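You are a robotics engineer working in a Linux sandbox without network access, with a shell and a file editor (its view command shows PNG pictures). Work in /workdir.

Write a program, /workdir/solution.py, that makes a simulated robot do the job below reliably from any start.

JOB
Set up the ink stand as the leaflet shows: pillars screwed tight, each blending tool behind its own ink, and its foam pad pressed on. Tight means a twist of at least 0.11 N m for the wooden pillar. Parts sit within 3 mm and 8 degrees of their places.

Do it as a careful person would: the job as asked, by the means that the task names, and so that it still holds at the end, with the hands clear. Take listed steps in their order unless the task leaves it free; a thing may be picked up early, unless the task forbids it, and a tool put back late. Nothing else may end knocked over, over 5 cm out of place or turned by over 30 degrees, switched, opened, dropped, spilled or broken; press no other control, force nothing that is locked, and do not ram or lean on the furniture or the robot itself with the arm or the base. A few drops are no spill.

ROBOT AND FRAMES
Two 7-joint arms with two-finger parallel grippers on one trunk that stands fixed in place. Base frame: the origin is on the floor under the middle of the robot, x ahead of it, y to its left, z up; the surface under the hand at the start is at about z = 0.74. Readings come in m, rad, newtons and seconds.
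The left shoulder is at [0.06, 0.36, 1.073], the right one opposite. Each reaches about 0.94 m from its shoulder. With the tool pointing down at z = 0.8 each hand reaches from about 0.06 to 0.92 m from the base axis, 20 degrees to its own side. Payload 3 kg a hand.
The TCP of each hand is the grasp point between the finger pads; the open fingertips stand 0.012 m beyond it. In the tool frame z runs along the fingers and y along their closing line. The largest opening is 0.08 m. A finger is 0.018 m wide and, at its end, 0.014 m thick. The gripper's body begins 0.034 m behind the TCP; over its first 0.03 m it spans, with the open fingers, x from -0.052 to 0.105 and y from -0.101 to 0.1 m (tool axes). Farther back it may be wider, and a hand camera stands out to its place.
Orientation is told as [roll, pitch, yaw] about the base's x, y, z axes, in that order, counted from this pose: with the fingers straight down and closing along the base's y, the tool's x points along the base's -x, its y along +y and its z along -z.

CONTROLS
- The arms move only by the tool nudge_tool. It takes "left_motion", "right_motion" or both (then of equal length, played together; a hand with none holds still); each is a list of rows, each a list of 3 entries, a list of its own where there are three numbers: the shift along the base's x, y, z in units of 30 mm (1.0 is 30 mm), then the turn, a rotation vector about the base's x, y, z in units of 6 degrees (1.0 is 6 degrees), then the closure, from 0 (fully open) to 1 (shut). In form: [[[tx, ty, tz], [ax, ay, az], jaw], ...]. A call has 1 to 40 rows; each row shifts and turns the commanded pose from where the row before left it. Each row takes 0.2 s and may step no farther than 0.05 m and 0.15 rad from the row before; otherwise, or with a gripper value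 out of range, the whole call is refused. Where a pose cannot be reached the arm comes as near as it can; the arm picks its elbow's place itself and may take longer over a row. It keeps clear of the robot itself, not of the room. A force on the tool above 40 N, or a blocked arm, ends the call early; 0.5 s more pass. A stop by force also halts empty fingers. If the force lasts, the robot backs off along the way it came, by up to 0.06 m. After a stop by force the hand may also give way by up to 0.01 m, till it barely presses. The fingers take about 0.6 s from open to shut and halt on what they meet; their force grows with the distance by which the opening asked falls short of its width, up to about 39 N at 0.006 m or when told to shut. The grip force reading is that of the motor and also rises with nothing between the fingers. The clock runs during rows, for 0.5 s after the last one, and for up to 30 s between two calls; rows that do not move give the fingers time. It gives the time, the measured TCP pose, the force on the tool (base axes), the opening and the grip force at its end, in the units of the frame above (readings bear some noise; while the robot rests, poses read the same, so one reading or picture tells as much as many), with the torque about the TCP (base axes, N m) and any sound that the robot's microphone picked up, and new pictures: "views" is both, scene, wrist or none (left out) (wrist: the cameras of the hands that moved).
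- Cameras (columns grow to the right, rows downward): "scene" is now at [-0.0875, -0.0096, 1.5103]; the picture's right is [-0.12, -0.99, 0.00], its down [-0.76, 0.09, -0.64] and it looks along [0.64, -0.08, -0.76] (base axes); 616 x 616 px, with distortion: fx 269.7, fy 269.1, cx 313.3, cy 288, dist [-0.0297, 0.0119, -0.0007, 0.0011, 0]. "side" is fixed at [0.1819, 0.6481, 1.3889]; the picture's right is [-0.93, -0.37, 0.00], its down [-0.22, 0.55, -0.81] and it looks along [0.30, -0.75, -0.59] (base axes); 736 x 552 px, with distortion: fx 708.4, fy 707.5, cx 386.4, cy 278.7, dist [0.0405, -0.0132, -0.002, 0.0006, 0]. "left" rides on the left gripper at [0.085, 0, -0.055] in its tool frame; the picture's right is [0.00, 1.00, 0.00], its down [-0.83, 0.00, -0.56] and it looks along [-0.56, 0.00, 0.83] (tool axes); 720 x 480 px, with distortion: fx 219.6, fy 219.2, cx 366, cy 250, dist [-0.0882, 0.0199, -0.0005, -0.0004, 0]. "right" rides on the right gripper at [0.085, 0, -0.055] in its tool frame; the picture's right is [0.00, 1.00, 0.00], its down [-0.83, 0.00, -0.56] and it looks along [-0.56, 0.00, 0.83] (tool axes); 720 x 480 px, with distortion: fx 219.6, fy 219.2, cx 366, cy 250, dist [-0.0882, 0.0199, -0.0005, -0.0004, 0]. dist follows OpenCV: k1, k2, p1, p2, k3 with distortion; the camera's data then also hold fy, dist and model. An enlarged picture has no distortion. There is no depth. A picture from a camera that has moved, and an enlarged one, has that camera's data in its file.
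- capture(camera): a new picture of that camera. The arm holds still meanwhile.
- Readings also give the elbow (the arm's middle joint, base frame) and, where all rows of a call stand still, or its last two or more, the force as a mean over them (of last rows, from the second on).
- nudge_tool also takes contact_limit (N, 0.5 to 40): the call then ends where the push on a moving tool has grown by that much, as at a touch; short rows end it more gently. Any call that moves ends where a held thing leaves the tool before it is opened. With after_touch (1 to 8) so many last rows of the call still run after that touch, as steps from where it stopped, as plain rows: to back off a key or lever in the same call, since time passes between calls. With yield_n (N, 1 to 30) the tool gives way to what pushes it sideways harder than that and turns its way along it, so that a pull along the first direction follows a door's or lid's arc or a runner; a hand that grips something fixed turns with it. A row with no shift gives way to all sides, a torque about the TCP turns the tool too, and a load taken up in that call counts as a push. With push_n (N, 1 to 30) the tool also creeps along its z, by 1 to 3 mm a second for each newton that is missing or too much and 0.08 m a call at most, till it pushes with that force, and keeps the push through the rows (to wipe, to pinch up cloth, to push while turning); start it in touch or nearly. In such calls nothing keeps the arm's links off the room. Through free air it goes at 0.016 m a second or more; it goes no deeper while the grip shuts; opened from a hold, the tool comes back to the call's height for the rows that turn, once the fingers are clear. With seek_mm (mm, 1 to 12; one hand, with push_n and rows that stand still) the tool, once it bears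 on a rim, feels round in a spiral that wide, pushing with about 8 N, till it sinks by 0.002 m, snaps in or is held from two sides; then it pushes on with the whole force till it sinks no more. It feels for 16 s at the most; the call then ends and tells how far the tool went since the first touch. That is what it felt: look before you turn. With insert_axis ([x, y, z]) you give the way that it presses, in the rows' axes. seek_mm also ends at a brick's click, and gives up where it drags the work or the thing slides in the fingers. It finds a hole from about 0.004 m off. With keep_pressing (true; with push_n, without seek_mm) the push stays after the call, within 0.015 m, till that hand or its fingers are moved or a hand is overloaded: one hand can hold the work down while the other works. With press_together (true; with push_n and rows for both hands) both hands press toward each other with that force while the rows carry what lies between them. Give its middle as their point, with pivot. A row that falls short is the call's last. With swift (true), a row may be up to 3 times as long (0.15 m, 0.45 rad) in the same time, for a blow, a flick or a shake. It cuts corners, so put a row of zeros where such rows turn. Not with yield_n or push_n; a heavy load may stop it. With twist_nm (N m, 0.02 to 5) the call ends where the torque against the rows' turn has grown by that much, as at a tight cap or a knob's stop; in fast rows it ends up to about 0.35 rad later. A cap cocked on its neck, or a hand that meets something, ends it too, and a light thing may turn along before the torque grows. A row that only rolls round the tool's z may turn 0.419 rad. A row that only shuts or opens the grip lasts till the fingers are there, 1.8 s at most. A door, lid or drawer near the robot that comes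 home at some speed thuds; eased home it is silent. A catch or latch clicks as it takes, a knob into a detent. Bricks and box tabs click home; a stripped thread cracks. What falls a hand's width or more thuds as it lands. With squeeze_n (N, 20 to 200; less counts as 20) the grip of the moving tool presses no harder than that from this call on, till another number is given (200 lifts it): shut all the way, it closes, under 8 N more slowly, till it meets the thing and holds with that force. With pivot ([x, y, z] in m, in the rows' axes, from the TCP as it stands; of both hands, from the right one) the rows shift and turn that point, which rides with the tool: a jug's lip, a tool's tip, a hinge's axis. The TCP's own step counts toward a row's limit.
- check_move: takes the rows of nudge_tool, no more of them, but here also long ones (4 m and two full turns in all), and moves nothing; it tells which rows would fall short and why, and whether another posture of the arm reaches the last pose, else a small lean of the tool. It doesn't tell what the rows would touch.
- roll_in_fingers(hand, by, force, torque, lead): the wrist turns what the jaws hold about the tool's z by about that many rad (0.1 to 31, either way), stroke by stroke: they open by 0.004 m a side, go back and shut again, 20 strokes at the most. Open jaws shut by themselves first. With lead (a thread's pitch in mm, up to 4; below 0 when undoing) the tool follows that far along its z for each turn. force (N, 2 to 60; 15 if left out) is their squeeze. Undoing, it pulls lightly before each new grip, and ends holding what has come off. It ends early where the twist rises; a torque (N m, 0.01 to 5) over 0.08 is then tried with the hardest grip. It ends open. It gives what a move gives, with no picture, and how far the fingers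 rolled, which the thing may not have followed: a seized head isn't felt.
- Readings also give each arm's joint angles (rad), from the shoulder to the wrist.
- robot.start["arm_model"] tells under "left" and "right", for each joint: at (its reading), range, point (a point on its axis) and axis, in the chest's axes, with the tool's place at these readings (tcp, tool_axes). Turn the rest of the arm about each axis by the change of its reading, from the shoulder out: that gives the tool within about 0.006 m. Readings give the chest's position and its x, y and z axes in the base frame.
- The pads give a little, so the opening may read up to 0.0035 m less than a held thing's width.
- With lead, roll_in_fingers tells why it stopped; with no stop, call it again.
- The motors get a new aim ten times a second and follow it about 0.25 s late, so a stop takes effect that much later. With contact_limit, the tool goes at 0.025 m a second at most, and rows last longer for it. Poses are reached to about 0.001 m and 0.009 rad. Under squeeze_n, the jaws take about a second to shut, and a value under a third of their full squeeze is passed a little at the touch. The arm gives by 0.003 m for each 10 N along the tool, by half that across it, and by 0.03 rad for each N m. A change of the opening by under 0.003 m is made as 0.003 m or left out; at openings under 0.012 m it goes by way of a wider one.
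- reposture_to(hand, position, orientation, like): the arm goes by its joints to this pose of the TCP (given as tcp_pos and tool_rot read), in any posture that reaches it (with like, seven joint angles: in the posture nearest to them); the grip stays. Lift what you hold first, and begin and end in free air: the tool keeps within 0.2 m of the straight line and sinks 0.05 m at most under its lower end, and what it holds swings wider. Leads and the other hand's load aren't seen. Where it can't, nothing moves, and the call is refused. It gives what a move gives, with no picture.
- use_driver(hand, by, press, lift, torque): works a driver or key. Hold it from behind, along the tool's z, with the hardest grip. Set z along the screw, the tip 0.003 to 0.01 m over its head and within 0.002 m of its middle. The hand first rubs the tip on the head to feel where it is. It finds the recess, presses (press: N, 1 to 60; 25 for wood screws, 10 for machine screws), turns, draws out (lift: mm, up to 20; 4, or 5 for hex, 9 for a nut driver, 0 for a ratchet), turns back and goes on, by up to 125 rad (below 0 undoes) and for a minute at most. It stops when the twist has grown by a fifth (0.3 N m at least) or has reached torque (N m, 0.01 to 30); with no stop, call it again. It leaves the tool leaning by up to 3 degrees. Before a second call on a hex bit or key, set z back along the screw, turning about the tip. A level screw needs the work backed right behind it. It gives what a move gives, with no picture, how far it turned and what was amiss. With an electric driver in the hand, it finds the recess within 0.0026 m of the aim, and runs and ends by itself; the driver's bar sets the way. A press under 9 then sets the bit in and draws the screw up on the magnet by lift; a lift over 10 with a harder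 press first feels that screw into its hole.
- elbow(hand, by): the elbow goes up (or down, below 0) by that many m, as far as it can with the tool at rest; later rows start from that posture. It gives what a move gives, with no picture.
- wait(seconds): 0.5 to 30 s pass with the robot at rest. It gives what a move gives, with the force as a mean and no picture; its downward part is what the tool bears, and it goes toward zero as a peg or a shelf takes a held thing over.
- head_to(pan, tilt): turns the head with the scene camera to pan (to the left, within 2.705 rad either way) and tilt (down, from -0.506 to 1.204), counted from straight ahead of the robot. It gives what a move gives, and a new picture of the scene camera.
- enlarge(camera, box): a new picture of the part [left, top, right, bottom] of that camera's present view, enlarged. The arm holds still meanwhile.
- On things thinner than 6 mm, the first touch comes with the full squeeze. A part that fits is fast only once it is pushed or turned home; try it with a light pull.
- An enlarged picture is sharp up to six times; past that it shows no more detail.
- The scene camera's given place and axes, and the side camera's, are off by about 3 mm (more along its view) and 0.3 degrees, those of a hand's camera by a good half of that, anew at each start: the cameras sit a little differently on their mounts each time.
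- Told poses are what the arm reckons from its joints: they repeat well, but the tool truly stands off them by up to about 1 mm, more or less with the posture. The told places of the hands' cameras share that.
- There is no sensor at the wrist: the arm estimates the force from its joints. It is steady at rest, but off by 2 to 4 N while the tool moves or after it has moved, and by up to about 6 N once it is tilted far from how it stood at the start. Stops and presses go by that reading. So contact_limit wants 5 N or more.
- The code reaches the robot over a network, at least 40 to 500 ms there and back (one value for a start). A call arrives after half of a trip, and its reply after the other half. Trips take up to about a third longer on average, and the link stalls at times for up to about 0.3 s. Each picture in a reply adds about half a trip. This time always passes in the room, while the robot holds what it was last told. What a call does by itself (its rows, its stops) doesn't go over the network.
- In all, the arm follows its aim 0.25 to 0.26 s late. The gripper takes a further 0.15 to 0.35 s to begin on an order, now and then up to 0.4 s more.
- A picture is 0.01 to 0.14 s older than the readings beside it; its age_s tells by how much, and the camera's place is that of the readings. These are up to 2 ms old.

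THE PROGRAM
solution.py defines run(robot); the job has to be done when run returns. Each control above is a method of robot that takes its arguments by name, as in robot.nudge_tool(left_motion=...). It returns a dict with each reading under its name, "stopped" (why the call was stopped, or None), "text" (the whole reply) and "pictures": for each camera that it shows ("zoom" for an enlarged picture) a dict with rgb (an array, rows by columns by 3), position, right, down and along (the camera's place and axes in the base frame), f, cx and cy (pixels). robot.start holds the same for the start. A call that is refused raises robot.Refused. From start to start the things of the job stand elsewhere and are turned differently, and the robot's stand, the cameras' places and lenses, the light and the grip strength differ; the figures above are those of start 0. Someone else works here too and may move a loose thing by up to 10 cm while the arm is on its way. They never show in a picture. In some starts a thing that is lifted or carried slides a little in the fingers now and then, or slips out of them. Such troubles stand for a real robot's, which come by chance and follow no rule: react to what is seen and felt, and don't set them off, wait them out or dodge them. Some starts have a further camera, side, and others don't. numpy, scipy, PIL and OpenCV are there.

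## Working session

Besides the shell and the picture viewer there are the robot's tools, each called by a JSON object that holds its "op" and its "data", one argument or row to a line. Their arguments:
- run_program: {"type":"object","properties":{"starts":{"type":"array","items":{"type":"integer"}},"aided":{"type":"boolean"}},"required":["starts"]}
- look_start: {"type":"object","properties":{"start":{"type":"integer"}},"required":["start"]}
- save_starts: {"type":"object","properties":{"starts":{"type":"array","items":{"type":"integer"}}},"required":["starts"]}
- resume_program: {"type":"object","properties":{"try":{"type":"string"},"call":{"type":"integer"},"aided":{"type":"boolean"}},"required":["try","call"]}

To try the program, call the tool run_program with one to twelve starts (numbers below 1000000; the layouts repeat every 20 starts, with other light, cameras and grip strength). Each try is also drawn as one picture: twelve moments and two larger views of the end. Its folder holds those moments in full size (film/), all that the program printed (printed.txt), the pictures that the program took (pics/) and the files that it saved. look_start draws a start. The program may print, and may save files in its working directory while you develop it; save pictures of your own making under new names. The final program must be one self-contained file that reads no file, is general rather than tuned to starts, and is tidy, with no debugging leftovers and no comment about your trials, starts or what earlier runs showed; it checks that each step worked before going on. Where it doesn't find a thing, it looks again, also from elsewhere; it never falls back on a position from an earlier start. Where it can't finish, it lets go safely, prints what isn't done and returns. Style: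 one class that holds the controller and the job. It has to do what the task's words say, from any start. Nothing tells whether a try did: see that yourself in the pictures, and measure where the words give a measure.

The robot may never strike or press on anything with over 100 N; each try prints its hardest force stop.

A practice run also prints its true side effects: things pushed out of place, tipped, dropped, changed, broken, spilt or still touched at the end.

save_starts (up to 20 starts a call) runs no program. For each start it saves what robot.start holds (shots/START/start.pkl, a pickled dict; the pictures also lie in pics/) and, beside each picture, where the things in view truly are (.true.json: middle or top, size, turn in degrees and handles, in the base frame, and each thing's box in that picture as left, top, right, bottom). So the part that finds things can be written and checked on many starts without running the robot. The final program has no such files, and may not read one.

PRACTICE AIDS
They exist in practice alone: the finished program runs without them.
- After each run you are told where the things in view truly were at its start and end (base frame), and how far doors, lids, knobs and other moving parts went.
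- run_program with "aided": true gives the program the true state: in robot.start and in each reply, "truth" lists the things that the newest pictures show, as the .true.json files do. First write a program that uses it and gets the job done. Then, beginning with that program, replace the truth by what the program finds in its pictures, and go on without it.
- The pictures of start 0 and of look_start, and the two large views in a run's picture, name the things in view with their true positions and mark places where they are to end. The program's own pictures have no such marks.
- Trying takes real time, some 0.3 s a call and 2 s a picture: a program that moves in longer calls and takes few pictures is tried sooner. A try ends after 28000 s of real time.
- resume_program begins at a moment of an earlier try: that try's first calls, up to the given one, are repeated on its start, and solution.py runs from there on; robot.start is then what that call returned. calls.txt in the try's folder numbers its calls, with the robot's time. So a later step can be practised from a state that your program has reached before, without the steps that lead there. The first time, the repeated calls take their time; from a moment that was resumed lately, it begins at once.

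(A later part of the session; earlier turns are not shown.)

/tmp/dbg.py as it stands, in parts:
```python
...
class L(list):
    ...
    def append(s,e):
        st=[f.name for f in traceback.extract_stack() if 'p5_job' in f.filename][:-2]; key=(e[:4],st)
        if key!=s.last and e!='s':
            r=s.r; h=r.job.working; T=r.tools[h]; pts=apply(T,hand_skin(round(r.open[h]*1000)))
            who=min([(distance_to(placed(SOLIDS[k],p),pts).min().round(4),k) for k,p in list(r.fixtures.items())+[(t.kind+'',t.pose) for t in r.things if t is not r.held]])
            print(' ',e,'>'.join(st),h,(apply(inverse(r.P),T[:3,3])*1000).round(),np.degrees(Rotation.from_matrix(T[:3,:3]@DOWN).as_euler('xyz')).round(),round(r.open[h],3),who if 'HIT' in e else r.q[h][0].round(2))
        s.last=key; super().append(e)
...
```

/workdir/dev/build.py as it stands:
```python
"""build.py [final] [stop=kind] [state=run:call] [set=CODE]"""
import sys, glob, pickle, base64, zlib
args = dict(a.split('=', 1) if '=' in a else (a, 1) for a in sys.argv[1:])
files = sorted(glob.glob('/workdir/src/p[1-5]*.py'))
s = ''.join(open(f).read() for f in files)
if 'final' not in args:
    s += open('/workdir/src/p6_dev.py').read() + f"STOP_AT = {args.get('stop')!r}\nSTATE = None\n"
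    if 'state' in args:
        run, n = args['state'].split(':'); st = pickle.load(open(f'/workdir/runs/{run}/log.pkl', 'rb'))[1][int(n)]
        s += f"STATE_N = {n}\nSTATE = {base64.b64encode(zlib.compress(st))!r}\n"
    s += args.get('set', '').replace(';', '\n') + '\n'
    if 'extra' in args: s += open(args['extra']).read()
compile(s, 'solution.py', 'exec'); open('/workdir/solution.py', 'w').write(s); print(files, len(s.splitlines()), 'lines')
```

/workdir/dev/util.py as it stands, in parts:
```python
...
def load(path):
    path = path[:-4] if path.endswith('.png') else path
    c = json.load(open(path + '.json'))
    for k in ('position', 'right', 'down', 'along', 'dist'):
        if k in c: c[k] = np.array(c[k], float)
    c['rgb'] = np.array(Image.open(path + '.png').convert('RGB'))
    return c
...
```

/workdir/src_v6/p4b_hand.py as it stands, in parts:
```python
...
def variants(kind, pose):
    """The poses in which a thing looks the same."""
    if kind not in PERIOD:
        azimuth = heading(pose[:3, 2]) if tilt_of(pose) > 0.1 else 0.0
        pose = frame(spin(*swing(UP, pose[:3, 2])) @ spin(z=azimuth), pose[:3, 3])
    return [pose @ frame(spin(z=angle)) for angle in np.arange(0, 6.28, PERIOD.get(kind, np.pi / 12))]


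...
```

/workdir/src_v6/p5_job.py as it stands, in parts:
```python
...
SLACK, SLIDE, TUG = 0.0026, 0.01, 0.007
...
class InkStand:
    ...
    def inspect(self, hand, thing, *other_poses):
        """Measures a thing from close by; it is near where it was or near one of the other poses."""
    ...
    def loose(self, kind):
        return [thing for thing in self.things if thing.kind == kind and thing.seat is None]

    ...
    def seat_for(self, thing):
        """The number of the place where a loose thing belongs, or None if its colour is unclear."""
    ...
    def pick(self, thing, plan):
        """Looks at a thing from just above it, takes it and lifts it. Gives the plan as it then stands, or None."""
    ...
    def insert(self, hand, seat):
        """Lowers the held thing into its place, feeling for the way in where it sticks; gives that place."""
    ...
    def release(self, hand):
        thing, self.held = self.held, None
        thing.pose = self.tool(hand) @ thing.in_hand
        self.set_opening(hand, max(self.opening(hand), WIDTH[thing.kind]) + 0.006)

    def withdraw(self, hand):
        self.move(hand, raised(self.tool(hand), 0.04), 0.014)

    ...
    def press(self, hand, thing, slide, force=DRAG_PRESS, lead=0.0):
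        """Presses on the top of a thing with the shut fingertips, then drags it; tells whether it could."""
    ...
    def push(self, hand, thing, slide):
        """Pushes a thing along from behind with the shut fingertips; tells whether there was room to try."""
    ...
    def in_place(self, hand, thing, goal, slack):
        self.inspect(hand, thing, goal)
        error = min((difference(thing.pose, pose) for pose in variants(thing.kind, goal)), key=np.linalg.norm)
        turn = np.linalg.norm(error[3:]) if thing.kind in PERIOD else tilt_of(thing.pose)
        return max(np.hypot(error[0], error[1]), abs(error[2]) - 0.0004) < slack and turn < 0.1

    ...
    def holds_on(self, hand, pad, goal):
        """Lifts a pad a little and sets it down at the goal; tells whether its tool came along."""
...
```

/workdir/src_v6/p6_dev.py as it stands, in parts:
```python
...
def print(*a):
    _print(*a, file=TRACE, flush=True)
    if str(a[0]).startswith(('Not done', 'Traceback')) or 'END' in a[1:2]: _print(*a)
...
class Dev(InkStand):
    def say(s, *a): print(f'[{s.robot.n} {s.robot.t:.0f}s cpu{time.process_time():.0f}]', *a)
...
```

{"op": "run_program", "data": {
  "starts": [44,46,52,55],
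  "aided": true
}}

```text
start 44: the program ran to its end; ended at 2928 s after 1492 calls; force stops 0; side effects: none; picture: runs/047_start44/film.png
truly, at the start (base frame, m): five hole rail middle [0.555, 0.02, 0.764], turned -90.0 degrees; brown ink cube middle [0.283, 0.023, 0.755], turned 93.0 degrees; brown blending tool middle [0.49, 0.275, 0.793], turned -90.0 degrees; brown foam pad middle [0.389, 0.28, 0.755], turned 163.0 degrees; blue ink cube middle [0.361, -0.223, 0.76], turned -88.0 degrees; blue blending tool middle [0.55, 0.25, 0.793], turned -90.0 degrees; blue foam pad middle [0.335, 0.32, 0.755], turned -90.0 degrees; green ink cube middle [0.486, -0.343, 0.76], turned 112.0 degrees; green blending tool middle [0.55, 0.3, 0.793], turned -90.0 degrees; green foam pad middle [0.405, 0.35, 0.755], turned -90.0 degrees; red ink cube middle [0.579, -0.265, 0.76], turned 79.0 degrees; red blending tool middle [0.49, 0.325, 0.793], turned -90.0 degrees; red foam pad middle [0.335, 0.26, 0.755], turned -90.0 degrees; yellow ink cube middle [0.496, -0.241, 0.76], turned 177.0 degrees; yellow blending tool middle [0.55, 0.35, 0.793], turned -90.0 degrees; yellow foam pad middle [0.405, 0.23, 0.755], turned -90.0 degrees
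truly, at the end (base frame, m): five hole rail middle [0.456, 0.02, 0.838], turned -90.0 degrees; brown ink cube middle [0.394, 0.109, 0.771], turned -90.0 degrees; brown blending tool middle [0.457, 0.107, 0.824], turned -94.0 degrees; brown foam pad middle [0.457, 0.107, 0.863], turned 158.0 degrees; blue ink cube middle [0.394, 0.064, 0.771], turned 0.0 degrees; blue blending tool middle [0.456, 0.064, 0.824], turned -92.0 degrees; blue foam pad middle [0.456, 0.063, 0.863], turned -18.0 degrees; green ink cube middle [0.394, 0.021, 0.771], turned 0.0 degrees; green blending tool middle [0.455, 0.019, 0.824], turned -92.0 degrees; green foam pad middle [0.455, 0.019, 0.863], turned 93.0 degrees; red ink cube middle [0.394, -0.024, 0.771], turned 90.0 degrees; red blending tool middle [0.456, -0.025, 0.824], turned -90.0 degrees; red foam pad middle [0.16, 0.043, 0.051], turned -167.0 degrees; yellow ink cube middle [0.394, -0.067, 0.771], turned 0.0 degrees; yellow blending tool middle [0.457, -0.068, 0.824], turned -90.0 degrees; yellow foam pad middle [0.457, -0.067, 0.863], turned -116.0 degrees
Not done: 1 of 5 pads are not in place.
[1491 2928s cpu1054] END ['pad']
[1492 2928s cpu1054] END true errors {'rail': [1.1], 'cube': [1.4, 1.0, 1.4, 1.0, 1.4], 'tool': [2.2, 1.0, 1.0, 1.4, 2.0], 'pad': [2.2, 1.4, 1.0, 866.4, 2.2]}

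start 46: the program ran to its end; ended at 2865 s after 1414 calls; force stops 12, the hardest at 47 N; side effects: none; picture: runs/047_start46/film.png
truly, at the start (base frame, m): five hole rail middle [0.605, -0.08, 0.764], turned -90.0 degrees; brown ink cube middle [0.377, -0.057, 0.76], turned 64.0 degrees; brown blending tool middle [0.54, 0.175, 0.793], turned -90.0 degrees; brown foam pad middle [0.456, 0.2, 0.755], turned 22.0 degrees; blue ink cube middle [0.346, -0.435, 0.76], turned 41.0 degrees; blue blending tool middle [0.6, 0.15, 0.793], turned -90.0 degrees; blue foam pad middle [0.385, 0.22, 0.755], turned -90.0 degrees; green ink cube middle [0.365, -0.31, 0.76], turned -61.0 degrees; green blending tool middle [0.6, 0.2, 0.793], turned -90.0 degrees; green foam pad middle [0.455, 0.25, 0.755], turned -90.0 degrees; red ink cube middle [0.573, -0.326, 0.76], turned -118.0 degrees; red blending tool middle [0.54, 0.225, 0.793], turned -90.0 degrees; red foam pad middle [0.385, 0.16, 0.755], turned -90.0 degrees; yellow ink cube middle [0.406, -0.436, 0.76], turned -68.0 degrees; yellow blending tool middle [0.6, 0.25, 0.793], turned -90.0 degrees; yellow foam pad middle [0.468, 0.135, 0.755], turned -78.0 degrees
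truly, at the end (base frame, m): five hole rail middle [0.506, -0.08, 0.838], turned -90.0 degrees; brown ink cube middle [0.443, 0.008, 0.771], turned -179.0 degrees; brown blending tool middle [0.505, 0.008, 0.824], turned -92.0 degrees; brown foam pad middle [0.505, 0.008, 0.863], turned -76.0 degrees; blue ink cube middle [0.443, -0.036, 0.771], turned -91.0 degrees; blue blending tool middle [0.505, -0.036, 0.824], turned -90.0 degrees; blue foam pad middle [0.505, -0.035, 0.863], turned -91.0 degrees; green ink cube middle [0.443, -0.08, 0.771], turned 180.0 degrees; green blending tool middle [0.506, -0.08, 0.824], turned -90.0 degrees; green foam pad middle [0.506, -0.08, 0.863], turned -135.0 degrees; red ink cube middle [0.444, -0.125, 0.771], turned -180.0 degrees; red blending tool middle [0.505, -0.124, 0.824], turned -88.0 degrees; red foam pad middle [0.506, -0.123, 0.863], turned -93.0 degrees; yellow ink cube middle [0.443, -0.168, 0.771], turned 180.0 degrees; yellow blending tool middle [0.506, -0.167, 0.824], turned -92.0 degrees; yellow foam pad middle [0.506, -0.168, 0.863], turned -35.0 degrees
[1412 2865s cpu567] END []
[1413 2865s cpu567] END true errors {'rail': [1.1], 'cube': [0.0, 0.0, 0.0, 1.4, 0.0], 'tool': [0.1, 0.1, 1.0, 0.1, 1.4], 'pad': [0.1, 1.0, 1.0, 1.4, 1.0]}

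start 52: the program ran to its end; ended at 3403 s after 1686 calls; force stops 0; side effects: none; picture: runs/047_start52/film.png
truly, at the start (base frame, m): five hole rail middle [0.655, -0.08, 0.764], turned -90.0 degrees; brown ink cube middle [0.399, -0.116, 0.76], turned 155.0 degrees; brown blending tool middle [0.59, 0.175, 0.793], turned -90.0 degrees; brown foam pad middle [0.492, 0.188, 0.755], turned -15.0 degrees; blue ink cube middle [0.632, -0.335, 0.76], turned 137.0 degrees; blue blending tool middle [0.65, 0.15, 0.793], turned -90.0 degrees; blue foam pad middle [0.435, 0.22, 0.755], turned -90.0 degrees; green ink cube middle [0.713, -0.325, 0.755], turned 72.0 degrees; green blending tool middle [0.65, 0.2, 0.793], turned -90.0 degrees; green foam pad middle [0.505, 0.25, 0.755], turned -90.0 degrees; red ink cube middle [0.548, -0.392, 0.76], turned 75.0 degrees; red blending tool middle [0.59, 0.225, 0.793], turned -90.0 degrees; red foam pad middle [0.435, 0.16, 0.755], turned -90.0 degrees; yellow ink cube middle [0.386, -0.306, 0.756], turned 0.0 degrees; yellow blending tool middle [0.65, 0.25, 0.793], turned -90.0 degrees; yellow foam pad middle [0.505, 0.13, 0.755], turned -90.0 degrees
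truly, at the end (base frame, m): five hole rail middle [0.556, -0.081, 0.838], turned -90.0 degrees; brown ink cube middle [0.492, 0.008, 0.771], turned 0.0 degrees; brown blending tool middle [0.555, 0.006, 0.824], turned -91.0 degrees; brown foam pad middle [0.556, 0.006, 0.863], turned -46.0 degrees; blue ink cube middle [0.493, -0.036, 0.771], turned 90.0 degrees; blue blending tool middle [0.555, -0.037, 0.824], turned -81.0 degrees; blue foam pad middle [0.554, -0.035, 0.863], turned -127.0 degrees; green ink cube middle [0.493, -0.08, 0.771], turned 90.0 degrees; green blending tool middle [0.555, -0.08, 0.824], turned -89.0 degrees; green foam pad middle [0.566, 0.09, 0.755], turned -98.0 degrees; red ink cube middle [0.494, -0.125, 0.771], turned -90.0 degrees; red blending tool middle [0.556, -0.125, 0.824], turned -89.0 degrees; red foam pad middle [0.527, 0.01, 0.773], turned -16.0 degrees; yellow ink cube middle [0.494, -0.168, 0.771], turned -180.0 degrees; yellow blending tool middle [0.556, -0.168, 0.824], turned -81.0 degrees; yellow foam pad middle [0.557, -0.167, 0.863], turned -36.0 degrees
Not done: 2 of 5 pads are not in place.
[1685 3403s cpu1284] END ['pad']
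[1686 3403s cpu1284] END true errors {'rail': [1.5], 'cube': [1.0, 0.0, 0.0, 1.4, 1.0], 'tool': [2.0, 1.0, 0.1, 1.4, 1.0], 'pad': [2.2, 1.4, 201.7, 263.8, 2.2]}

start 55: the program ran to its end; ended at 2560 s after 1437 calls; force stops 1, the hardest at 43 N; side effects: none; picture: runs/047_start55/film.png
truly, at the start (base frame, m): five hole rail middle [0.555, 0.02, 0.764], turned -90.0 degrees; brown ink cube middle [0.462, -0.348, 0.76], turned 34.0 degrees; brown blending tool middle [0.49, 0.275, 0.793], turned -90.0 degrees; brown foam pad middle [0.405, 0.29, 0.755], turned -90.0 degrees; blue ink cube middle [0.3, -0.328, 0.76], turned -169.0 degrees; blue blending tool middle [0.55, 0.25, 0.793], turned -90.0 degrees; blue foam pad middle [0.344, 0.313, 0.755], turned -9.0 degrees; green ink cube middle [0.498, -0.182, 0.76], turned -22.0 degrees; green blending tool middle [0.55, 0.3, 0.793], turned -90.0 degrees; green foam pad middle [0.405, 0.35, 0.755], turned -90.0 degrees; red ink cube middle [0.315, -0.102, 0.76], turned -131.0 degrees; red blending tool middle [0.49, 0.325, 0.793], turned -90.0 degrees; red foam pad middle [0.335, 0.26, 0.755], turned -90.0 degrees; yellow ink cube middle [0.41, -0.33, 0.76], turned 94.0 degrees; yellow blending tool middle [0.55, 0.35, 0.793], turned -90.0 degrees; yellow foam pad middle [0.424, 0.211, 0.755], turned 127.0 degrees
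truly, at the end (base frame, m): five hole rail middle [0.458, 0.048, 0.838], turned -90.0 degrees; brown ink cube middle [0.397, 0.134, 0.771], turned -90.0 degrees; brown blending tool middle [0.459, 0.135, 0.824], turned -95.0 degrees; brown foam pad middle [0.45, 0.217, 0.755], turned -120.0 degrees; blue ink cube middle [0.396, 0.091, 0.771], turned -89.0 degrees; blue blending tool middle [0.458, 0.092, 0.824], turned -105.0 degrees; blue foam pad middle [0.457, 0.092, 0.863], turned -10.0 degrees; green ink cube middle [0.396, 0.047, 0.771], turned -90.0 degrees; green blending tool middle [0.459, 0.047, 0.824], turned -117.0 degrees; green foam pad middle [0.531, 0.187, 0.755], turned -141.0 degrees; red ink cube middle [0.397, 0.003, 0.771], turned -90.0 degrees; red blending tool middle [0.457, 0.004, 0.824], turned -99.0 degrees; red foam pad middle [0.457, 0.004, 0.863], turned -100.0 degrees; yellow ink cube middle [0.396, -0.04, 0.771], turned -90.0 degrees; yellow blending tool middle [0.456, -0.041, 0.824], turned -98.0 degrees; yellow foam pad middle [0.457, -0.042, 0.863], turned 83.0 degrees
Not done: 2 of 5 pads are not in place.
[1434 2560s cpu578] END ['pad']
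[1435 2560s cpu579] END true errors {'rail': [28.2], 'cube': [26.3, 27.2, 27.2, 27.3, 28.2], 'tool': [27.3, 28.2, 27.3, 28.1, 27.0], 'pad': [153.5, 28.1, 212.9, 28.1, 26.1]}
```

```bash
cd /workdir; python dev/ev2.py 047_start46 cube 2600; python dev/ev2.py 047_start55 pad 3200
```

```text
== 047_start46 
108 INJ pillar0.36[38.2,-7.5,83.8] 158rel[30,128,36]t0 162STOP : the twist at the wrist rose to the torque asked for OK 185rel[40,-259,14]t0 206rel[30,-128,37]t0 210STOP : the twist at the wrist rose to the torque asked for OK 232rel[30,0,70]t0 OK 
253 INJ cube0.98[-33.4,87.3,41.5] saw[-35,108,15]t90m0.81 302rel[-32,-88,4]t0 OK 325rel[-32,0,4]t0 OK 346rel[-32,44,14]t0 OK 365rel[-32,-44,14]t0 OK 379DRAG(-49,4) 
430 INJ cube0.54[-57.2,90.7,68.0] saw[-86,88,-2]t89m0.75 487rel[-32,88,16]t0 OK 508rel[29,44,82]t0 OK 530rel[29,-1,82]t0 OK 553rel[29,87,82]t0 OK 574rel[29,-44,82]t0 OK 592rel[29,-89,82]t0 OK 
606 INJ pad0.29[5.9,228.2,116.5] 654rel[29,0,95]t0 OK OK 
687 INJ pad0.87[26.2,-6.3,145.0] 733rel[30,-45,96]t0 NOTIN 750rel[30,-44,96]t0 OK OK 
787 INJ pad0.5[-8.8,178.6,137.7] 840rel[28,44,95]t0 OK OK 878rel[29,-89,95]t0 OK OK 927STOP  (right hand): the held thing left the tool !stopped (right hand): held thing l 977rel[-82,220,4]t90 1009STOP  in row 2 (left hand): the force on the tool passed its limi 1017STOP  in row 2 (left hand): the force on the tool passed its limi 1024STOP  in row 2 (left hand): the force on the tool passed its limi !pad does not go into its place 1034rel[-81,218,-1]t90 1096STOP  in row 2 (left hand): the force on the tool passed its limi 1104STOP  in row 2 (left hand): the force on the tool passed its limi 1113STOP  in row 2 (left hand): the force on the tool passed its limi !pad does not go into its place 1123rel[-82,218,-2]t90 1190STOP  in row 2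 (left hand): the force on the tool passed its limi 1198STOP  in row 2 (left hand): the force on the tool passed its limi 1206STOP  in row 2 (left hand): the force on the tool passed its limi !pad does not go into its place 1214rel[-82,219,-2]t90 1269STOP  in row 2 (left hand): the force on the tool passed its limi 1278STOP  in row 2 (left hand): the force on the tool passed its limi 1286STOP  in row 2 (left hand): the force on the tool passed its limi !pad does not go into its place 1296rel[-82,219,-2]t90 1358rel[30,88,96]t0 NOTIN 1374rel[30,87,95]t0 OK OK
== 047_start55 
108 INJ pillar0.52[38.4,28.7,84.8] 164rel[19,80,33]t0 184rel[30,129,37]t0 188STOP : the twist at the wrist rose to the torque asked for OK 208rel[80,-260,15]t0 227rel[31,-128,36]t1 231STOP : the twist at the wrist rose to the torque asked for OK 253rel[30,-1,71]t0 OK 
267 INJ cube0.29[-0.1,-284.4,114.9] !cube is not where it was 351rel[-32,-1,4]t0 OK 375rel[-31,87,4]t0 OK 396rel[-32,-89,4]t0 OK 423rel[-32,43,12]t0 OK 
437 INJ cube0.5[-69.3,-86.0,66.7] !cube is not where it was 523rel[-81,-220,0]t103 548rel[-81,-220,-1]t28 !cube is not where it was 598rel[-33,-45,12]t0 OK 620rel[29,-44,82]t0 OK 639rel[30,87,82]t0 OK 660rel[29,0,82]t0 OK 680rel[29,44,82]t0 OK 699rel[30,-88,82]t0 OK 
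714 INJ pad0.74[47.2,100.1,143.6] 767rel[30,44,96]t0 OK OK 807rel[30,-44,96]t0 OK OK 
849 INJ pad0.59[19.9,169.6,142.2] 899rel[30,-88,96]t0 OK 940rel[30,-88,96]t0 OK 980rel[31,-89,96]t0 OK OK 1011DRAG(-46,19) 1061DRAG(-19,46) 1117PUSH(58,0) 1170PUSH(-53,22) 1221PUSH(41,41) 1274DRAG(-0,50) 1281STOP  in row 5 (left hand): the force on the tool passed its limi !no pad  !stopped in row 4 (left hand): forc !no pad  !no pad 
```

```bash
cd /workdir && python dev/ev2.py 047_start52 pad 3000 | tail -4; python dev/ev2.py 047_start44 pad 3000 | tail -3
```

```text
386 INJ cube0.89[-17.4,-75.0,117.2] 438rel[-32,43,12]t0 OK 445DRAG(-45,-20) !no cube  541rel[-100,-199,-1]t90 !cube looks different from every si 628rel[-101,-200,-1]t29 !cube is not where it was 
684 INJ cube0.83[-40.2,-72.5,67.4] 735rel[-32,-44,14]t0 OK 761rel[30,-1,83]t0 OK 782rel[30,-45,83]t0 OK 802rel[30,87,82]t0 OK 824rel[30,-89,83]t0 OK 843rel[30,43,83]t0 OK 
857 INJ pad0.53[39.1,166.9,145.1] saw[40,167,-9]t1m0.89 910rel[30,43,97]t0 OK 945rel[31,43,96]t0 OK 977rel[30,43,96]t0 OK 1020rel[31,87,96]t0 OK OK 
1059 INJ pad0.57[5.5,80.2,150.5] saw[40,168,-9]t2m0.91 saw[59,81,15]t90m0.67(err58,t180) 1109rel[30,-88,96]t0 OK 1144rel[30,-89,96]t0 OK 1185rel[30,-89,96]t0 OK OK OK NOTIN OK 1268DRAG(-40,29) saw[1,90,6]t179m0.93 1326DRAG(-3,49) !stopped in row 4 (left hand): forc saw[2,90,6]t178m0.91 !no pad  saw[-117,36,-16]t90m0.66(err132,t180) !pad is not where it was saw[2,90,6]t178m0.9 !no pad  saw[2,90,6]t178m0.9 !no pad  saw[65,-130,-6]t90m0.66(err115,t0) !pad is not where it was saw[2,90,6]t179m0.92 !no pad  saw[2,90,6]t178m0.9 !no pad  saw[59,76,15]t90m0.63(err59,t180) !pad is not where it was
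659 INJ pad0.67[46.9,122.0,143.9] saw[76,104,-7]t73m0.71(err4,t90) 712rel[29,88,96]t0 NOTIN 729rel[29,89,96]t0 OK OK 
770 INJ pad0.47[31.1,80.4,148.2] saw[77,103,-3]t90m0.92 819rel[29,-88,96]t0 OK OK 
852 INJ pad0.66[12.2,58.7,139.3] saw[76,102,-4]t85m0.83 !right arm finds no way there saw[76,106,-6]t106m0.74(err5,t90) saw[-185,512,-12]t17m0.59(err233,t0) 936STOP  (right hand): the held thing left the tool !stopped (right hand): held thing l saw[77,102,-3]t90m0.92 987rel[31,43,96]t0 OK OK 1019DRAG(47,16) saw[76,101,-4]t72m0.79 saw[125,368,-1]t88m0.7(err271,t90) 1065DRAG(45,-19) saw[53,149,5]t18m0.71(err65,t0) 1121rel[31,0,96]t0 OK OK !no pad  !no pad  saw[45,148,1]t17m0.73(err113,t0) !no pad  !no pad  saw[132,368,1]t104m0.72(err313,t0) !no pad  !no pad  saw[-184,509,-7]t1m0.56(err485,t0) !no pad  saw[130,367,4]t79m0.74(err311,t0) 1414DRAG(0,50) !no pad  !no pad 
```

```bash
cd /workdir && cat dev/tr.sh; bash dev/tr.sh 047_start46 978 1012 | cut -c1-230; echo; bash dev/tr.sh 047_start55 1005 1300 | grep -v "^     \|ADVANCE\|plan pad" | cut -c1-200 | head -50
```

```text
#!/bin/bash
# tr.sh RUN from to [width] : trace lines of these calls
awk -v a=$2 -v b=$3 '{ if (match($0,/^ *\[[0-9]+/)) { s=substr($0,RSTART,RLENGTH); gsub(/[ \[]/,"",s); n=s+0 } if (n>=a && n<=b) print }' /workdir/runs/$1/trace.txt | grep -v "settled\|changed by as much" | sed 's/; the commanded.*//; s/ cpu[0-9]*//; s/, / /g' | cut -c1-${4:-170}
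[979 2067s] ADVANCE pad
[979 2067s] plan pad 0 left cost 4.3 final True open 0.042 pick [397.7 140.0 777.2] rpy [0.0 40.3 0.2] place [507.8 12.0 868.6] rpy [0.0 -50.0 -120.0]
[992 2089s] inspect pad 0.8 26 [394.3 138.5 767.1] tilt 90.2 yaw -89.5 | brown err [0.3 0.5 2.1] t90
[992 2089s] plan pad 0 left cost 3.5 final True open 0.042 pick [398.1 138.5 771.7] rpy [0.0 40.2 0.1] place [507.8 12.0 868.6] rpy [0.0 -50.0 -120.0]
[1003 2110s] held pad [0.82 0.83] open 0.0205 change [-0.1 -0.0 0.2] [0.0 -0.3 -0.2] | brown err [0.4 2.3 -0.3] t1
[1003 2110s] seat shift [0.1 0.1 0.1 0.0 0.0 0.0] q 0.93
  [1009] nudge_tool stopped: stopped in row 2 (left hand): the force on the tool passed its limit at 44 N (the readings are from after the stop) [0.5066 0.0141 0.8718] [0
[1011 2119s] held pad [0.81 0.81] open 0.0205 change [-0.1 0.0 0.0] [-0.0 -0.2 -0.0] | brown err [-0.5 1.5 0.2] t0
[1011 2119s] seat shift [-0.2 0.5 0.1 0.0 0.0 0.0] q 0.81

[1011 1748s] inspect pad 0.94 25 [445.8 190.1 755.6] tilt 0.0 yaw -0.0 | brown err [-0.2 0.1 0.6] t0
[1011 1748s] Note DRAG right pad [20.8 169.7 -12.7] 0.0 by [-46.2 19.1 0.0]
  [1024] pushed [0.4538 0.1898 0.7741] [0.9 -1.1 7.7] [0.35 0.01 4.25]
  [1025] pushed [0.4245 0.2014 0.7711] [1.4 -0.8 0.8] None
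Setback: the pad had to be shoved clear
[1057 1834s] survey [95.0 278.9 44.1]
[1061 1845s] inspect pad 0.95 24 [448.4 189.9 755.6] tilt 0.0 yaw 0.0 | brown err [0.4 -0.1 0.6] t0
[1061 1845s] Note DRAG right pad [23.4 169.5 -12.7] 0.0 by [-19.1 46.2 0.0]
  [1074] pushed [0.4556 0.1893 0.774] [1.6 1.0 8.6] [0.91 -0.3 5.46]
  [1075] pushed [0.4493 0.2086 0.7745] [1.9 -4.0 4.2] None
Setback: the pad had to be shoved clear
[1109 1924s] survey [97.6 304.9 44.0]
[1113 1954s] inspect pad 0.95 220 [456.5 92.5 863.1] tilt 0.5 yaw -0.0 | blue err [0.5 0.5 0.1] t0
[1117 1960s] inspect pad 0.97 219 [456.1 92.4 862.5] tilt 0.5 yaw -0.0 | blue err [0.1 0.4 -0.5] t0
[1117 1960s] Note PUSH left pad [31.1 72.1 94.5] 0.5 by [58.0 0.0 0.0]
Setback: the pad had to be shoved clear
[1155 2023s] survey [97.6 304.9 44.0]
[1161 2058s] inspect pad 0.93 220 [458.2 90.0 863.2] tilt 0.7 yaw -0.0 | blue err [0.2 -0.0 0.2] t0
[1170 2071s] inspect pad 0.98 219 [457.7 90.0 862.8] tilt 0.5 yaw -0.0 | blue err [-0.3 0.0 -0.2] t0
[1170 2071s] Note PUSH left pad [32.7 69.7 94.7] 0.5 by [-53.6 22.2 0.0]
Setback: the pad had to be shoved clear
[1208 2134s] survey [97.6 305.0 44.0]
[1212 2146s] inspect pad 0.93 221 [454.8 92.0 863.6] tilt 0.4 yaw 0.0 | blue err [0.8 0.0 0.6] t0
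[1221 2161s] inspect pad 0.97 220 [454.2 92.3 863.1] tilt 0.8 yaw 0.0 | blue err [0.2 0.3 0.1] t0
[1221 2161s] Note PUSH left pad [29.2 72.0 95.1] 0.8 by [41.0 41.0 0.0]
Setback: the pad had to be shoved clear
[1259 2222s] survey [97.4 305.0 44.0]
[1265 2258s] inspect pad 0.94 220 [458.8 93.4 863.1] tilt 0.9 yaw 0.0 | blue err [0.8 0.4 0.1] t0
[1274 2270s] inspect pad 0.97 219 [458.3 93.2 863.2] tilt 0.0 yaw -0.0 | blue err [0.3 0.2 0.2] t0
[1274 2270s] Note DRAG left pad [33.3 72.8 95.2] 0.0 by [-0.0 50.0 0.0]
  [1280] pushed [0.4582 0.093 0.8805] [0.4 1.3 7.2] [0.41 1.31 6.97]
  [1281] nudge_tool stopped: stopped in row 5 (left hand): the force on the tool passed its limit at 43 N (the readings are from after the stop) [0.4584 0.1017 0.8807] [0
  [1281] pushed [0.4584 0.1017 0.8807] [0.7 0.8 1.5] None
Setback: the pad had to be shoved clear
```

```bash
cd /workdir && grep -h "head \|LOOSE\|holds\|pushed\|IN PLACE pad" runs/047_start52/trace.txt | sed 's/ cpu[0-9]*//; s/, / /g' | awk 'NR>2' | cut -c1-150 | head -48; echo; grep -c LOOSE runs/04[4-7]*/trace.txt
```

```text
  [452] pushed [0.4529 -0.2307 0.8011] [1.2 5.9 7.7] [1.24 5.84 7.71]
[913 1764s] IN PLACE pad [-0.5 1.1 0.3] 0.0
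  [917] pushed [0.5552 -0.0369 0.88] [-1.3 -0.8 11.3] [-1.65 0.45 10.1]
  [918] pushed [0.5549 -0.0364 0.8801] [0.4 -2.0 6.7] [0.12 -2.86 6.86]
[927 1785s] head [0.92 0.92 0.92] [[-0.7 -0.8 -0.0] [-2.1 0.5 -0.1]] [0.554 -0.036 0.824] 0.0204
[929 1787s] head [0.94 0.55] [[0.2 -0.3 -0.0] [-0.1 0.1 -0.0]] [0.554 -0.036 0.824] 0.0204
[933 1792s] Note LOOSE
[948 1811s] IN PLACE pad [0.4 0.4 0.2] 0.0
  [952] pushed [0.5567 -0.0376 0.8801] [-0.6 1.7 15.1] [-1.25 2.46 14.46]
  [953] pushed [0.5565 -0.0374 0.8802] [1.3 0.1 7.1] [1.69 0.05 7.36]
[961 1832s] head [0.93 0.93 0.93] [[-0.7 -0.7 0.0] [-2.1 0.7 -0.1]] [0.556 -0.038 0.824] 0.0204
[963 1833s] head [0.96 0.52] [[-0.1 -0.0 -0.0] [0.0 -0.2 -0.0]] [0.556 -0.038 0.824] 0.0204
[966 1837s] Note LOOSE
[980 1856s] IN PLACE pad [0.4 0.2 0.3] 0.0
  [984] pushed [0.5562 -0.0383 0.8803] [-5.9 5.3 22.0] [-4.64 4.47 18.77]
  [985] pushed [0.5558 -0.0378 0.8803] [0.5 -0.4 7.1] [0.57 -0.51 7.2]
[995 1879s] head [0.96 0.95 0.96] [[0.3 -0.3 0.0] [-1.1 1.0 -0.0]] [0.556 -0.038 0.824] 0.0206
[997 1880s] head [0.93 0.54] [[0.3 -0.2 -0.0] [0.2 -0.3 -0.1]] [0.556 -0.038 0.824] 0.0206
[1003 1888s] Note LOOSE
[1023 1919s] IN PLACE pad [-0.1 -0.1 0.3] 0.0
  [1027] pushed [0.5561 0.0071 0.8802] [0.0 2.6 11.5] [-0.82 2.52 10.38]
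  [1028] pushed [0.5558 0.0073 0.8803] [1.6 -0.1 7.4] [1.62 -0.28 7.13]
[1037 1940s] head [0.89 0.89 0.89] [[-0.2 0.0 0.0] [-1.5 1.4 -0.1]] [0.555 0.007 0.824] 0.0202
[1039 1942s] head [0.55 0.91] [[0.4 -0.3 0.1] [0.0 0.2 0.0]] [0.554 0.008 0.831] 0.0202
[1047 1951s] holds
[1048 1951s] IN PLACE pad [0.6 0.4 0.3] 0.0
[1112 2076s] IN PLACE pad [-0.1 0.1 0.4] 0.0
  [1116] pushed [0.5549 -0.168 0.8805] [-3.3 2.7 11.0] [-3.41 2.65 10.28]
  [1117] pushed [0.5549 -0.1681 0.8805] [-2.9 3.1 8.8] [-1.51 4.32 7.17]
[1124 2096s] head [0.93 0.93 0.93] [[-0.2 -0.6 -0.0] [-1.6 -2.0 -0.1]] [0.555 -0.168 0.824] 0.0211
[1126 2097s] head [0.94 0.51] [[0.1 -0.0 -0.0] [0.5 0.4 0.0]] [0.555 -0.168 0.824] 0.0204
[1132 2104s] Note LOOSE
[1147 2126s] IN PLACE pad [0.5 -0.1 0.4] 0.0
  [1151] pushed [0.5566 -0.1677 0.8804] [-1.9 -1.3 16.5] [-2.3 -1.29 14.77]
  [1152] pushed [0.5561 -0.1682 0.8805] [0.3 1.1 7.7] [0.89 1.02 7.45]
[1161 2149s] head [0.92 0.92 0.93] [[-0.5 -0.4 -0.0] [-1.9 -1.8 -0.1]] [0.555 -0.169 0.824] 0.0203
[1163 2150s] head [0.93 0.55] [[0.0 -0.0 0.0] [0.1 0.2 0.1]] [0.555 -0.169 0.824] 0.0203
[1171 2159s] Note LOOSE
[1188 2183s] IN PLACE pad [-0.4 0.6 0.5] 0.0
  [1192] pushed [0.5557 -0.1676 0.8803] [-3.6 0.6 19.5] [-4.18 -0.23 18.75]
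  [1193] pushed [0.5546 -0.1681 0.8805] [-0.2 1.6 6.9] [0.03 1.73 7.11]
[1206 2210s] head [0.94 0.94 0.94] [[-0.6 -0.5 -0.0] [-2.0 -1.8 -0.1]] [0.554 -0.169 0.824] 0.0203
[1208 2211s] head [0.4  0.97] [[-0.5 1.2 0.1] [-0.1 -0.1 0.0]] [0.554 -0.168 0.831] 0.0203
[1216 2220s] holds
[1217 2220s] IN PLACE pad [0.3 0.2 0.4] 0.0
[1224 2231s] IN PLACE pad [0.3 0.9 0.6] 0.0
  [1230] pushed [0.5558 -0.0337 0.8803] [-2.9 -0.5 26.4] [-2.76 -0.38 22.7]
  [1231] pushed [0.5547 -0.0345 0.8805] [2.2 3.9 8.4] [2.85 4.29 7.98]

runs/045_start41/trace.txt:0
runs/045_start43/trace.txt:0
runs/045_start47/trace.txt:0
runs/045_start49/trace.txt:0
runs/046_start41/trace.txt:0
runs/046_start43/trace.txt:0
runs/046_start47/trace.txt:0
runs/046_start49/trace.txt:0
runs/047_start44/trace.txt:0
runs/047_start46/trace.txt:0
runs/047_start52/trace.txt:5
runs/047_start55/trace.txt:2
```

```bash
cd /workdir
cat > dev/t_press.py <<'EOF'
import sys,re,pickle,glob,numpy as np
for d in sorted(g for a in sys.argv[1:] for g in glob.glob('/workdir/runs/'+a)):
    log=pickle.load(open(d+'/log.pkl','rb'))[0]; L=open(d+'/trace.txt').read().splitlines(); push=[]; hand='?'
    for l in L:
        m=re.match(r' *\[(\d+)',l); n=int(m.group(1)) if m else 0
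        if 'plan pad' in l and 'cost' in l: hand=l.split()[6][0]; place=l.split('rpy')[-1].strip()
        if 'release at' in l: rel=re.search(r'at (\[.*?\]) tilt ([\d.]+).*?(\[.*?\])',l); push=[]; nrel=n
        if 'pushed' in l: push.append((n,[np.array(x.split(),float) for x in re.findall(r'\[([-\d. e]+)\]',l.split('pushed')[1])]))
        if ('LOOSE' in l or l.endswith('holds')) and push:
            n0,p=push[0]; ks=sorted(log); before=max(k for k in ks if k<n0); after=min(k for k in ks if k>n0); pinch=[k for k in ks if k<=n][-2]
            T=log[before]['truth']; c=min((k for k in T if 'pad' in k),key=lambda k:np.linalg.norm(T[k]['centre']-p[0])).split()[0]
            off=lambda k:''.join('%+d'%round(v) for v in 1000*(np.array(log[k]['truth'][c+' foam pad']['centre'])-log[k]['truth'][c+' blending tool']['centre'])[:2])
            yaw=lambda k:'%d/%d'%(log[k]['truth'][c+' foam pad']['yaw'],log[k]['truth'][c+' blending tool']['yaw'])
            print(d[-2:],n0,c[:3],hand,'LOOSE' if 'LOOSE' in l else 'holds','F',p[-1].round(0).astype(int),'relz',round(eval(rel.group(1))[2]-862.5,1),'tcp',(1000*(p[0]-T[c+' foam pad']['centre'])).round(1),'off',off(before),off(after),off(pinch),'yaw',yaw(before),yaw(after),yaw(pinch)); push=[]
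EOF
python dev/t_press.py '043*' '047*'
```

```text
Traceback (most recent call last):
  File "/workdir/dev/t_press.py", line 11, in <module>
    T=log[before]['truth']; c=min((k for k in T if 'pad' in k),key=lambda k:np.linalg.norm(T[k]['centre']-p[0])).split()[0]
                              ~~~^^^^^^^^^^^^^^^^^^^^^^^^^^^^^^^^^^^^^^^^^^^^^^^^^^^^^^^^^^^^^^^^^^^^^^^^^^^^^^^
  File "/workdir/dev/t_press.py", line 11, in <lambda>
    T=log[before]['truth']; c=min((k for k in T if 'pad' in k),key=lambda k:np.linalg.norm(T[k]['centre']-p[0])).split()[0]
                                                                                                          ~^^^
IndexError: list index out of range
```

```bash
cd /workdir && sed -i "s/re.findall(r'\\\\\[(\[-\\\\d. e\]+)\\\\\]',l.split('pushed')\[1\])/re.findall(r'\\\\[([-\\\\d. e]+)\\\\]',l.split('pushed')[1].replace(',',' '))/" dev/t_press.py && python dev/t_press.py '043*' '047*'
```

```text
Traceback (most recent call last):
  File "/workdir/dev/t_press.py", line 14, in <module>
    print(d[-2:],n0,c[:3],hand,'LOOSE' if 'LOOSE' in l else 'holds','F',p[-1].round(0).astype(int),'relz',round(eval(rel.group(1))[2]-862.5,1),'tcp',(1000*(p[0]-T[c+' foam pad']['centre'])).round(1),'off',off(before),off(after),off(pinch),'yaw',yaw(before),yaw(after),yaw(pinch)); push=[]
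                                                                                                                     ^^^
NameError: name 'rel' is not defined. Did you mean: 're'?
```

```bash
cd /workdir && sed -i "s/push=\[\]; hand='?'/push=[]; hand='?'; rel=re.match('(.*)','[0,0,0]')/" dev/t_press.py && python dev/t_press.py '043*' '047*'
```

```text
75 747 bro ? holds F [-1  2 10] relz -862.5 tcp [-0.1 -0.5 17.3] off +1-1 +1-1 +1-1 yaw -135/-90 -135/-90 -135/-90
75 785 blu ? holds F [-3 -5 10] relz -862.5 tcp [ 0.3  0.8 16.5] off -1+0 -1-1 -1+0 yaw -9/-90 -9/-90 -9/-90
75 826 gre ? holds F [-1  3 10] relz -862.5 tcp [ 0.3 -0.3 17.4] off +0+0 +0+0 -1+0 yaw -90/-90 -90/-90 -90/-90
75 880 red r holds F [-2 -2 15] relz 1.1 tcp [-0.8  0.2 16.3] off +1+0 +1+0 +1+1 yaw -75/-90 -75/-90 -75/-90
75 917 yel r holds F [-3 -4 11] relz 1.4 tcp [-0.2  0.7 16.3] off +0+0 +0+0 +0+0 yaw 97/-90 97/-90 97/-90
44 736 bro r holds F [-3 -2 15] relz 1.6 tcp [ 1.   0.7 17.4] off +0+1 +0+0 +0+0 yaw 164/-88 164/-88 160/-92
44 826 yel r holds F [-4 -1 11] relz 2.2 tcp [ 0.9  1.5 17.4] off +0+1 +0+1 +0+1 yaw -116/-90 -116/-90 -116/-90
44 994 blu l holds F [-2  1 10] relz 1.6 tcp [ 0.9 -1.1 17.5] off +0-1 +0-1 +0-1 yaw -16/-90 -16/-90 -18/-92
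44 1130 gre r holds F [-2 -1 10] relz 1.9 tcp [ 0.4  0.1 17.5] off +0+0 +0+0 +0+0 yaw 95/-89 95/-89 93/-92
46 661 gre l holds F [-2  5 10] relz 1.1 tcp [ 0.2 -0.3 17.1] off +1+0 +0+0 +0+0 yaw -135/-90 -135/-90 -135/-90
46 757 red r holds F [-6 -3 15] relz 1.9 tcp [ 1.3  0.2 17.8] off +1+1 +1+1 +0+1 yaw -93/-88 -93/-88 -93/-88
46 847 blu l holds F [-3  5 11] relz 1.5 tcp [ 1.  -0.9 17.2] off +0+1 +0+0 +0+0 yaw -91/-91 -91/-91 -91/-91
46 887 yel l holds F [ 0  5 10] relz 1.1 tcp [ 0.7 -0.5 17.3] off +0+0 +0-1 +0+0 yaw -33/-90 -33/-90 -35/-91
46 1381 bro l holds F [-2  6 15] relz 1.5 tcp [ 0.5 -1.  17.2] off +0+0 +0+0 +0+0 yaw -74/-90 -74/-90 -74/-91
52 917 blu l LOOSE F [-2  0 10] relz 2.1 tcp [ 0.2 -0.9 17. ] off +1+1 +1+1 +1+0 yaw -135/-90 -135/-90 -135/-90
52 952 blu l LOOSE F [-1  2 14] relz 1.8 tcp [ 0.7 -0.6 17.1] off +1+1 +1+1 +0+0 yaw -135/-89 -134/-88 -134/-88
52 984 blu l LOOSE F [-5  4 19] relz 1.6 tcp [ 0.2 -0.3 17.3] off +0+0 +0+0 +0+1 yaw -134/-88 -134/-88 -134/-88
52 1027 bro l holds F [-1  3 10] relz 1.9 tcp [ 0.1  0.1 17.2] off +0+0 +0+0 +1+0 yaw -45/-90 -45/-90 -45/-90
52 1116 yel r LOOSE F [-3  3 10] relz 1.4 tcp [-0.1  0.  17.5] off +0+0 +0+0 +0+0 yaw -45/-90 -45/-90 -45/-90
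52 1151 yel r LOOSE F [-2 -1 15] relz 1.7 tcp [ 0.6  0.3 17.4] off +1+0 +1+1 +1+1 yaw -46/-90 -46/-90 -46/-90
52 1192 yel r holds F [-4  0 19] relz 1.4 tcp [ 0.7  0.4 17.3] off +1+1 +1+1 +1+1 yaw -46/-91 -46/-91 -46/-91
52 1230 blu r holds F [-3  0 23] relz 1.4 tcp [ 0.8  1.3 17.3] off -1+2 -1+2 +0+1 yaw -134/-88 -134/-88 -126/-80
55 774 blu r holds F [-2  0 10] relz 2.0 tcp [ 1.7  1.1 18. ] off -1+0 -1+0 -1+0 yaw 5/-90 5/-90 1/-94
55 814 red r holds F [-3  2 10] relz 1.8 tcp [ 0.8  1.2 18.2] off +0+0 +0+0 +0+0 yaw -90/-89 -90/-90 -90/-89
55 908 yel r LOOSE F [ 0  0 11] relz 2.1 tcp [ 1.4 -0.2 18.1] off +0+0 +0+0 +0+0 yaw 98/-90 98/-90 98/-90
55 947 yel r LOOSE F [-4  0 15] relz 2.3 tcp [ 0.9  0.9 17.9] off +0-1 -1-1 +0-2 yaw 98/-90 98/-90 96/-91
55 987 yel r holds F [-4 -3 19] relz 1.8 tcp [ 1.   0.7 17.9] off +0-1 +1-1 +1-1 yaw 92/-89 92/-89 91/-90
```

```bash
cd /workdir && grep -n "ADVANCE pad" runs/047_start52/trace.txt | head -4 && sed -n "$(grep -n 'INJECT pad' runs/047_start52/trace.txt | head -1 | cut -d: -f1),+12p" runs/047_start52/trace.txt | cut -c1-150
cat > dev/x_att4.py <<'EOF'
def work(s):
    for colour, forces in TRIALS:
        seat = s.order.index(colour); pad = next(t for t in s.loose('pad') if s.seat_for(t) == seat)
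        plan = s.pick(pad, s.plan(pad)); hand = plan.hand; goal = s.insert(hand, seat); s.release(hand)
        pad.pose = min(variants('pad', goal), key=lambda pose: np.linalg.norm(pose - pad.pose)); s.withdraw(hand); s.in_place(hand, pad, goal, SLACK); out = []
        for force in forces:
            if force: s.press(hand, pad, np.zeros(3), force); s.inspect(hand, pad, goal)
            ok = s.holds_on(hand, pad, goal); s.in_place(hand, pad, goal, SLACK); out.append(f'{force}:{"HOLD" if ok else "loose"}')
        pad.seat = seat; s.say('END', colour, *out)
Dev.work = work
def report(d): pass
EOF
```

```text
357:[846 1660s cpu334] ADVANCE pad
369:[888 1720s cpu344] ADVANCE pad
388:[933 1792s cpu349] ADVANCE pad
407:[966 1837s cpu354] ADVANCE pad
[857 1682s cpu336] Note INJECT pad 0.53 [39.1, 166.9, 145.1]
Setback: injected
[888 1720s cpu344] survey [94.6, 278.8, 44.0]
     pad 0.91 220 [435.1, 220.2, 755.4] tilt 1.0 yaw 0.0 | blue err [0.1, 0.2, 0.4] t0
     pad 0.89 24 [490.7, 188.1, 755.8] tilt 1.0 yaw -0.0 | brown err [-1.3, 0.1, 0.8] t0
     pad 0.89 115 [564.7, 87.1, 758.9] tilt 1.4 yaw -0.0 | green err [-0.3, -1.9, -1.1] t17
     pad 0.88 0 [434.5, 160.2, 755.0] tilt 0.7 yaw 0.0 | red err [-0.5, 0.2, -0.0] t0
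     pad 0.88 46 [504.0, 130.1, 755.6] tilt 0.5 yaw -0.0 | yellow err [-1.0, 0.1, 0.6] t0
[888 1720s cpu344] ADVANCE pad
[888 1720s cpu345] plan pad 2 None
[888 1720s cpu346] plan pad 1 left cost 3.8 final True open 0.042 pick [435.1, 220.2, 764.8] rpy [0.0, 0.0, 0.0] place [554.8, -35.9, 873.1] rpy [0.0,
[895 1740s cpu346] inspect pad 0.95 218 [435.0, 220.2, 755.8] tilt 0.0 yaw 0.0 | blue err [0.0, 0.2, 0.8] t0
[895 1740s cpu347] plan pad 1 left cost 3.1 final True open 0.042 pick [435.0, 220.2, 764.8] rpy [0.0, 0.0, 0.0] place [554.8, -35.9, 873.1] rpy [0.0,
```

```bash
cd /workdir && python dev/build.py state=047_start52:888 extra=dev/x_att4.py set='TRIALS=[("blue",[11,11,11,11,27,0,0,0]),("yellow",[27,0,0,0]),("red",[0,11,0,0]),("brown",[0,27,0,0])]' && sed -n '886,890p' runs/047_start52/calls.txt | cut -c1-150
```

```text
['/workdir/src/p1_head.py', '/workdir/src/p2_geom.py', '/workdir/src/p3_vision.py', '/workdir/src/p4_find.py', '/workdir/src/p4b_hand.py', '/workdir/src/p5_job.py'] 1912 lines
886 1719.1 s reposture_to
887 1720.1 s nudge_tool
888 1720.2 s enlarge
889 1730.7 s nudge_tool
890 1732.9 s reposture_to
```

{"op": "resume_program", "data": {
  "try": "047_start52",
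  "call": 888,
  "aided": true
}}

```text
start 52: the program ran to its end; ended at 2282 s after 428 calls; force stops 0; side effects: none; picture: runs/048_start52/film.png
truly, at the start (base frame, m): five hole rail middle [0.655, -0.08, 0.764], turned -90.0 degrees; brown ink cube middle [0.399, -0.116, 0.76], turned 155.0 degrees; brown blending tool middle [0.59, 0.175, 0.793], turned -90.0 degrees; brown foam pad middle [0.492, 0.188, 0.755], turned -15.0 degrees; blue ink cube middle [0.632, -0.335, 0.76], turned 137.0 degrees; blue blending tool middle [0.65, 0.15, 0.793], turned -90.0 degrees; blue foam pad middle [0.435, 0.22, 0.755], turned -90.0 degrees; green ink cube middle [0.713, -0.325, 0.755], turned 72.0 degrees; green blending tool middle [0.65, 0.2, 0.793], turned -90.0 degrees; green foam pad middle [0.505, 0.25, 0.755], turned -90.0 degrees; red ink cube middle [0.548, -0.392, 0.76], turned 75.0 degrees; red blending tool middle [0.59, 0.225, 0.793], turned -90.0 degrees; red foam pad middle [0.435, 0.16, 0.755], turned -90.0 degrees; yellow ink cube middle [0.386, -0.306, 0.756], turned 0.0 degrees; yellow blending tool middle [0.65, 0.25, 0.793], turned -90.0 degrees; yellow foam pad middle [0.505, 0.13, 0.755], turned -90.0 degrees
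truly, at the end (base frame, m): five hole rail middle [0.555, -0.081, 0.838], turned -90.0 degrees; brown ink cube middle [0.493, 0.008, 0.771], turned 0.0 degrees; brown blending tool middle [0.556, 0.007, 0.824], turned -90.0 degrees; brown foam pad middle [0.555, 0.007, 0.863], turned -45.0 degrees; blue ink cube middle [0.493, -0.036, 0.771], turned 90.0 degrees; blue blending tool middle [0.556, -0.037, 0.824], turned -90.0 degrees; blue foam pad middle [0.556, -0.037, 0.863], turned -136.0 degrees; green ink cube middle [0.492, -0.08, 0.771], turned 90.0 degrees; green blending tool middle [0.555, -0.081, 0.824], turned -90.0 degrees; green foam pad middle [0.565, 0.089, 0.76], turned -100.0 degrees; red ink cube middle [0.494, -0.125, 0.771], turned -90.0 degrees; red blending tool middle [0.555, -0.125, 0.824], turned -90.0 degrees; red foam pad middle [0.555, -0.125, 0.863], turned -90.0 degrees; yellow ink cube middle [0.493, -0.168, 0.771], turned -180.0 degrees; yellow blending tool middle [0.556, -0.168, 0.824], turned -90.0 degrees; yellow foam pad middle [0.557, -0.168, 0.863], turned -135.0 degrees
[1058 1940s cpu17] END blue 11:HOLD 11:loose 11:HOLD 11:loose 27:HOLD 0:HOLD 0:HOLD 0:HOLD
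[1143 2053s cpu24] END yellow 27:loose 0:HOLD 0:HOLD 0:HOLD
[1226 2162s cpu33] END red 0:HOLD 11:HOLD 0:HOLD 0:HOLD
[1311 2274s cpu42] END brown 0:HOLD 27:HOLD 0:loose 0:loose
Not done: 1 of 5 pads are not in place.
[1316 2282s cpu42] END ['pad']
```

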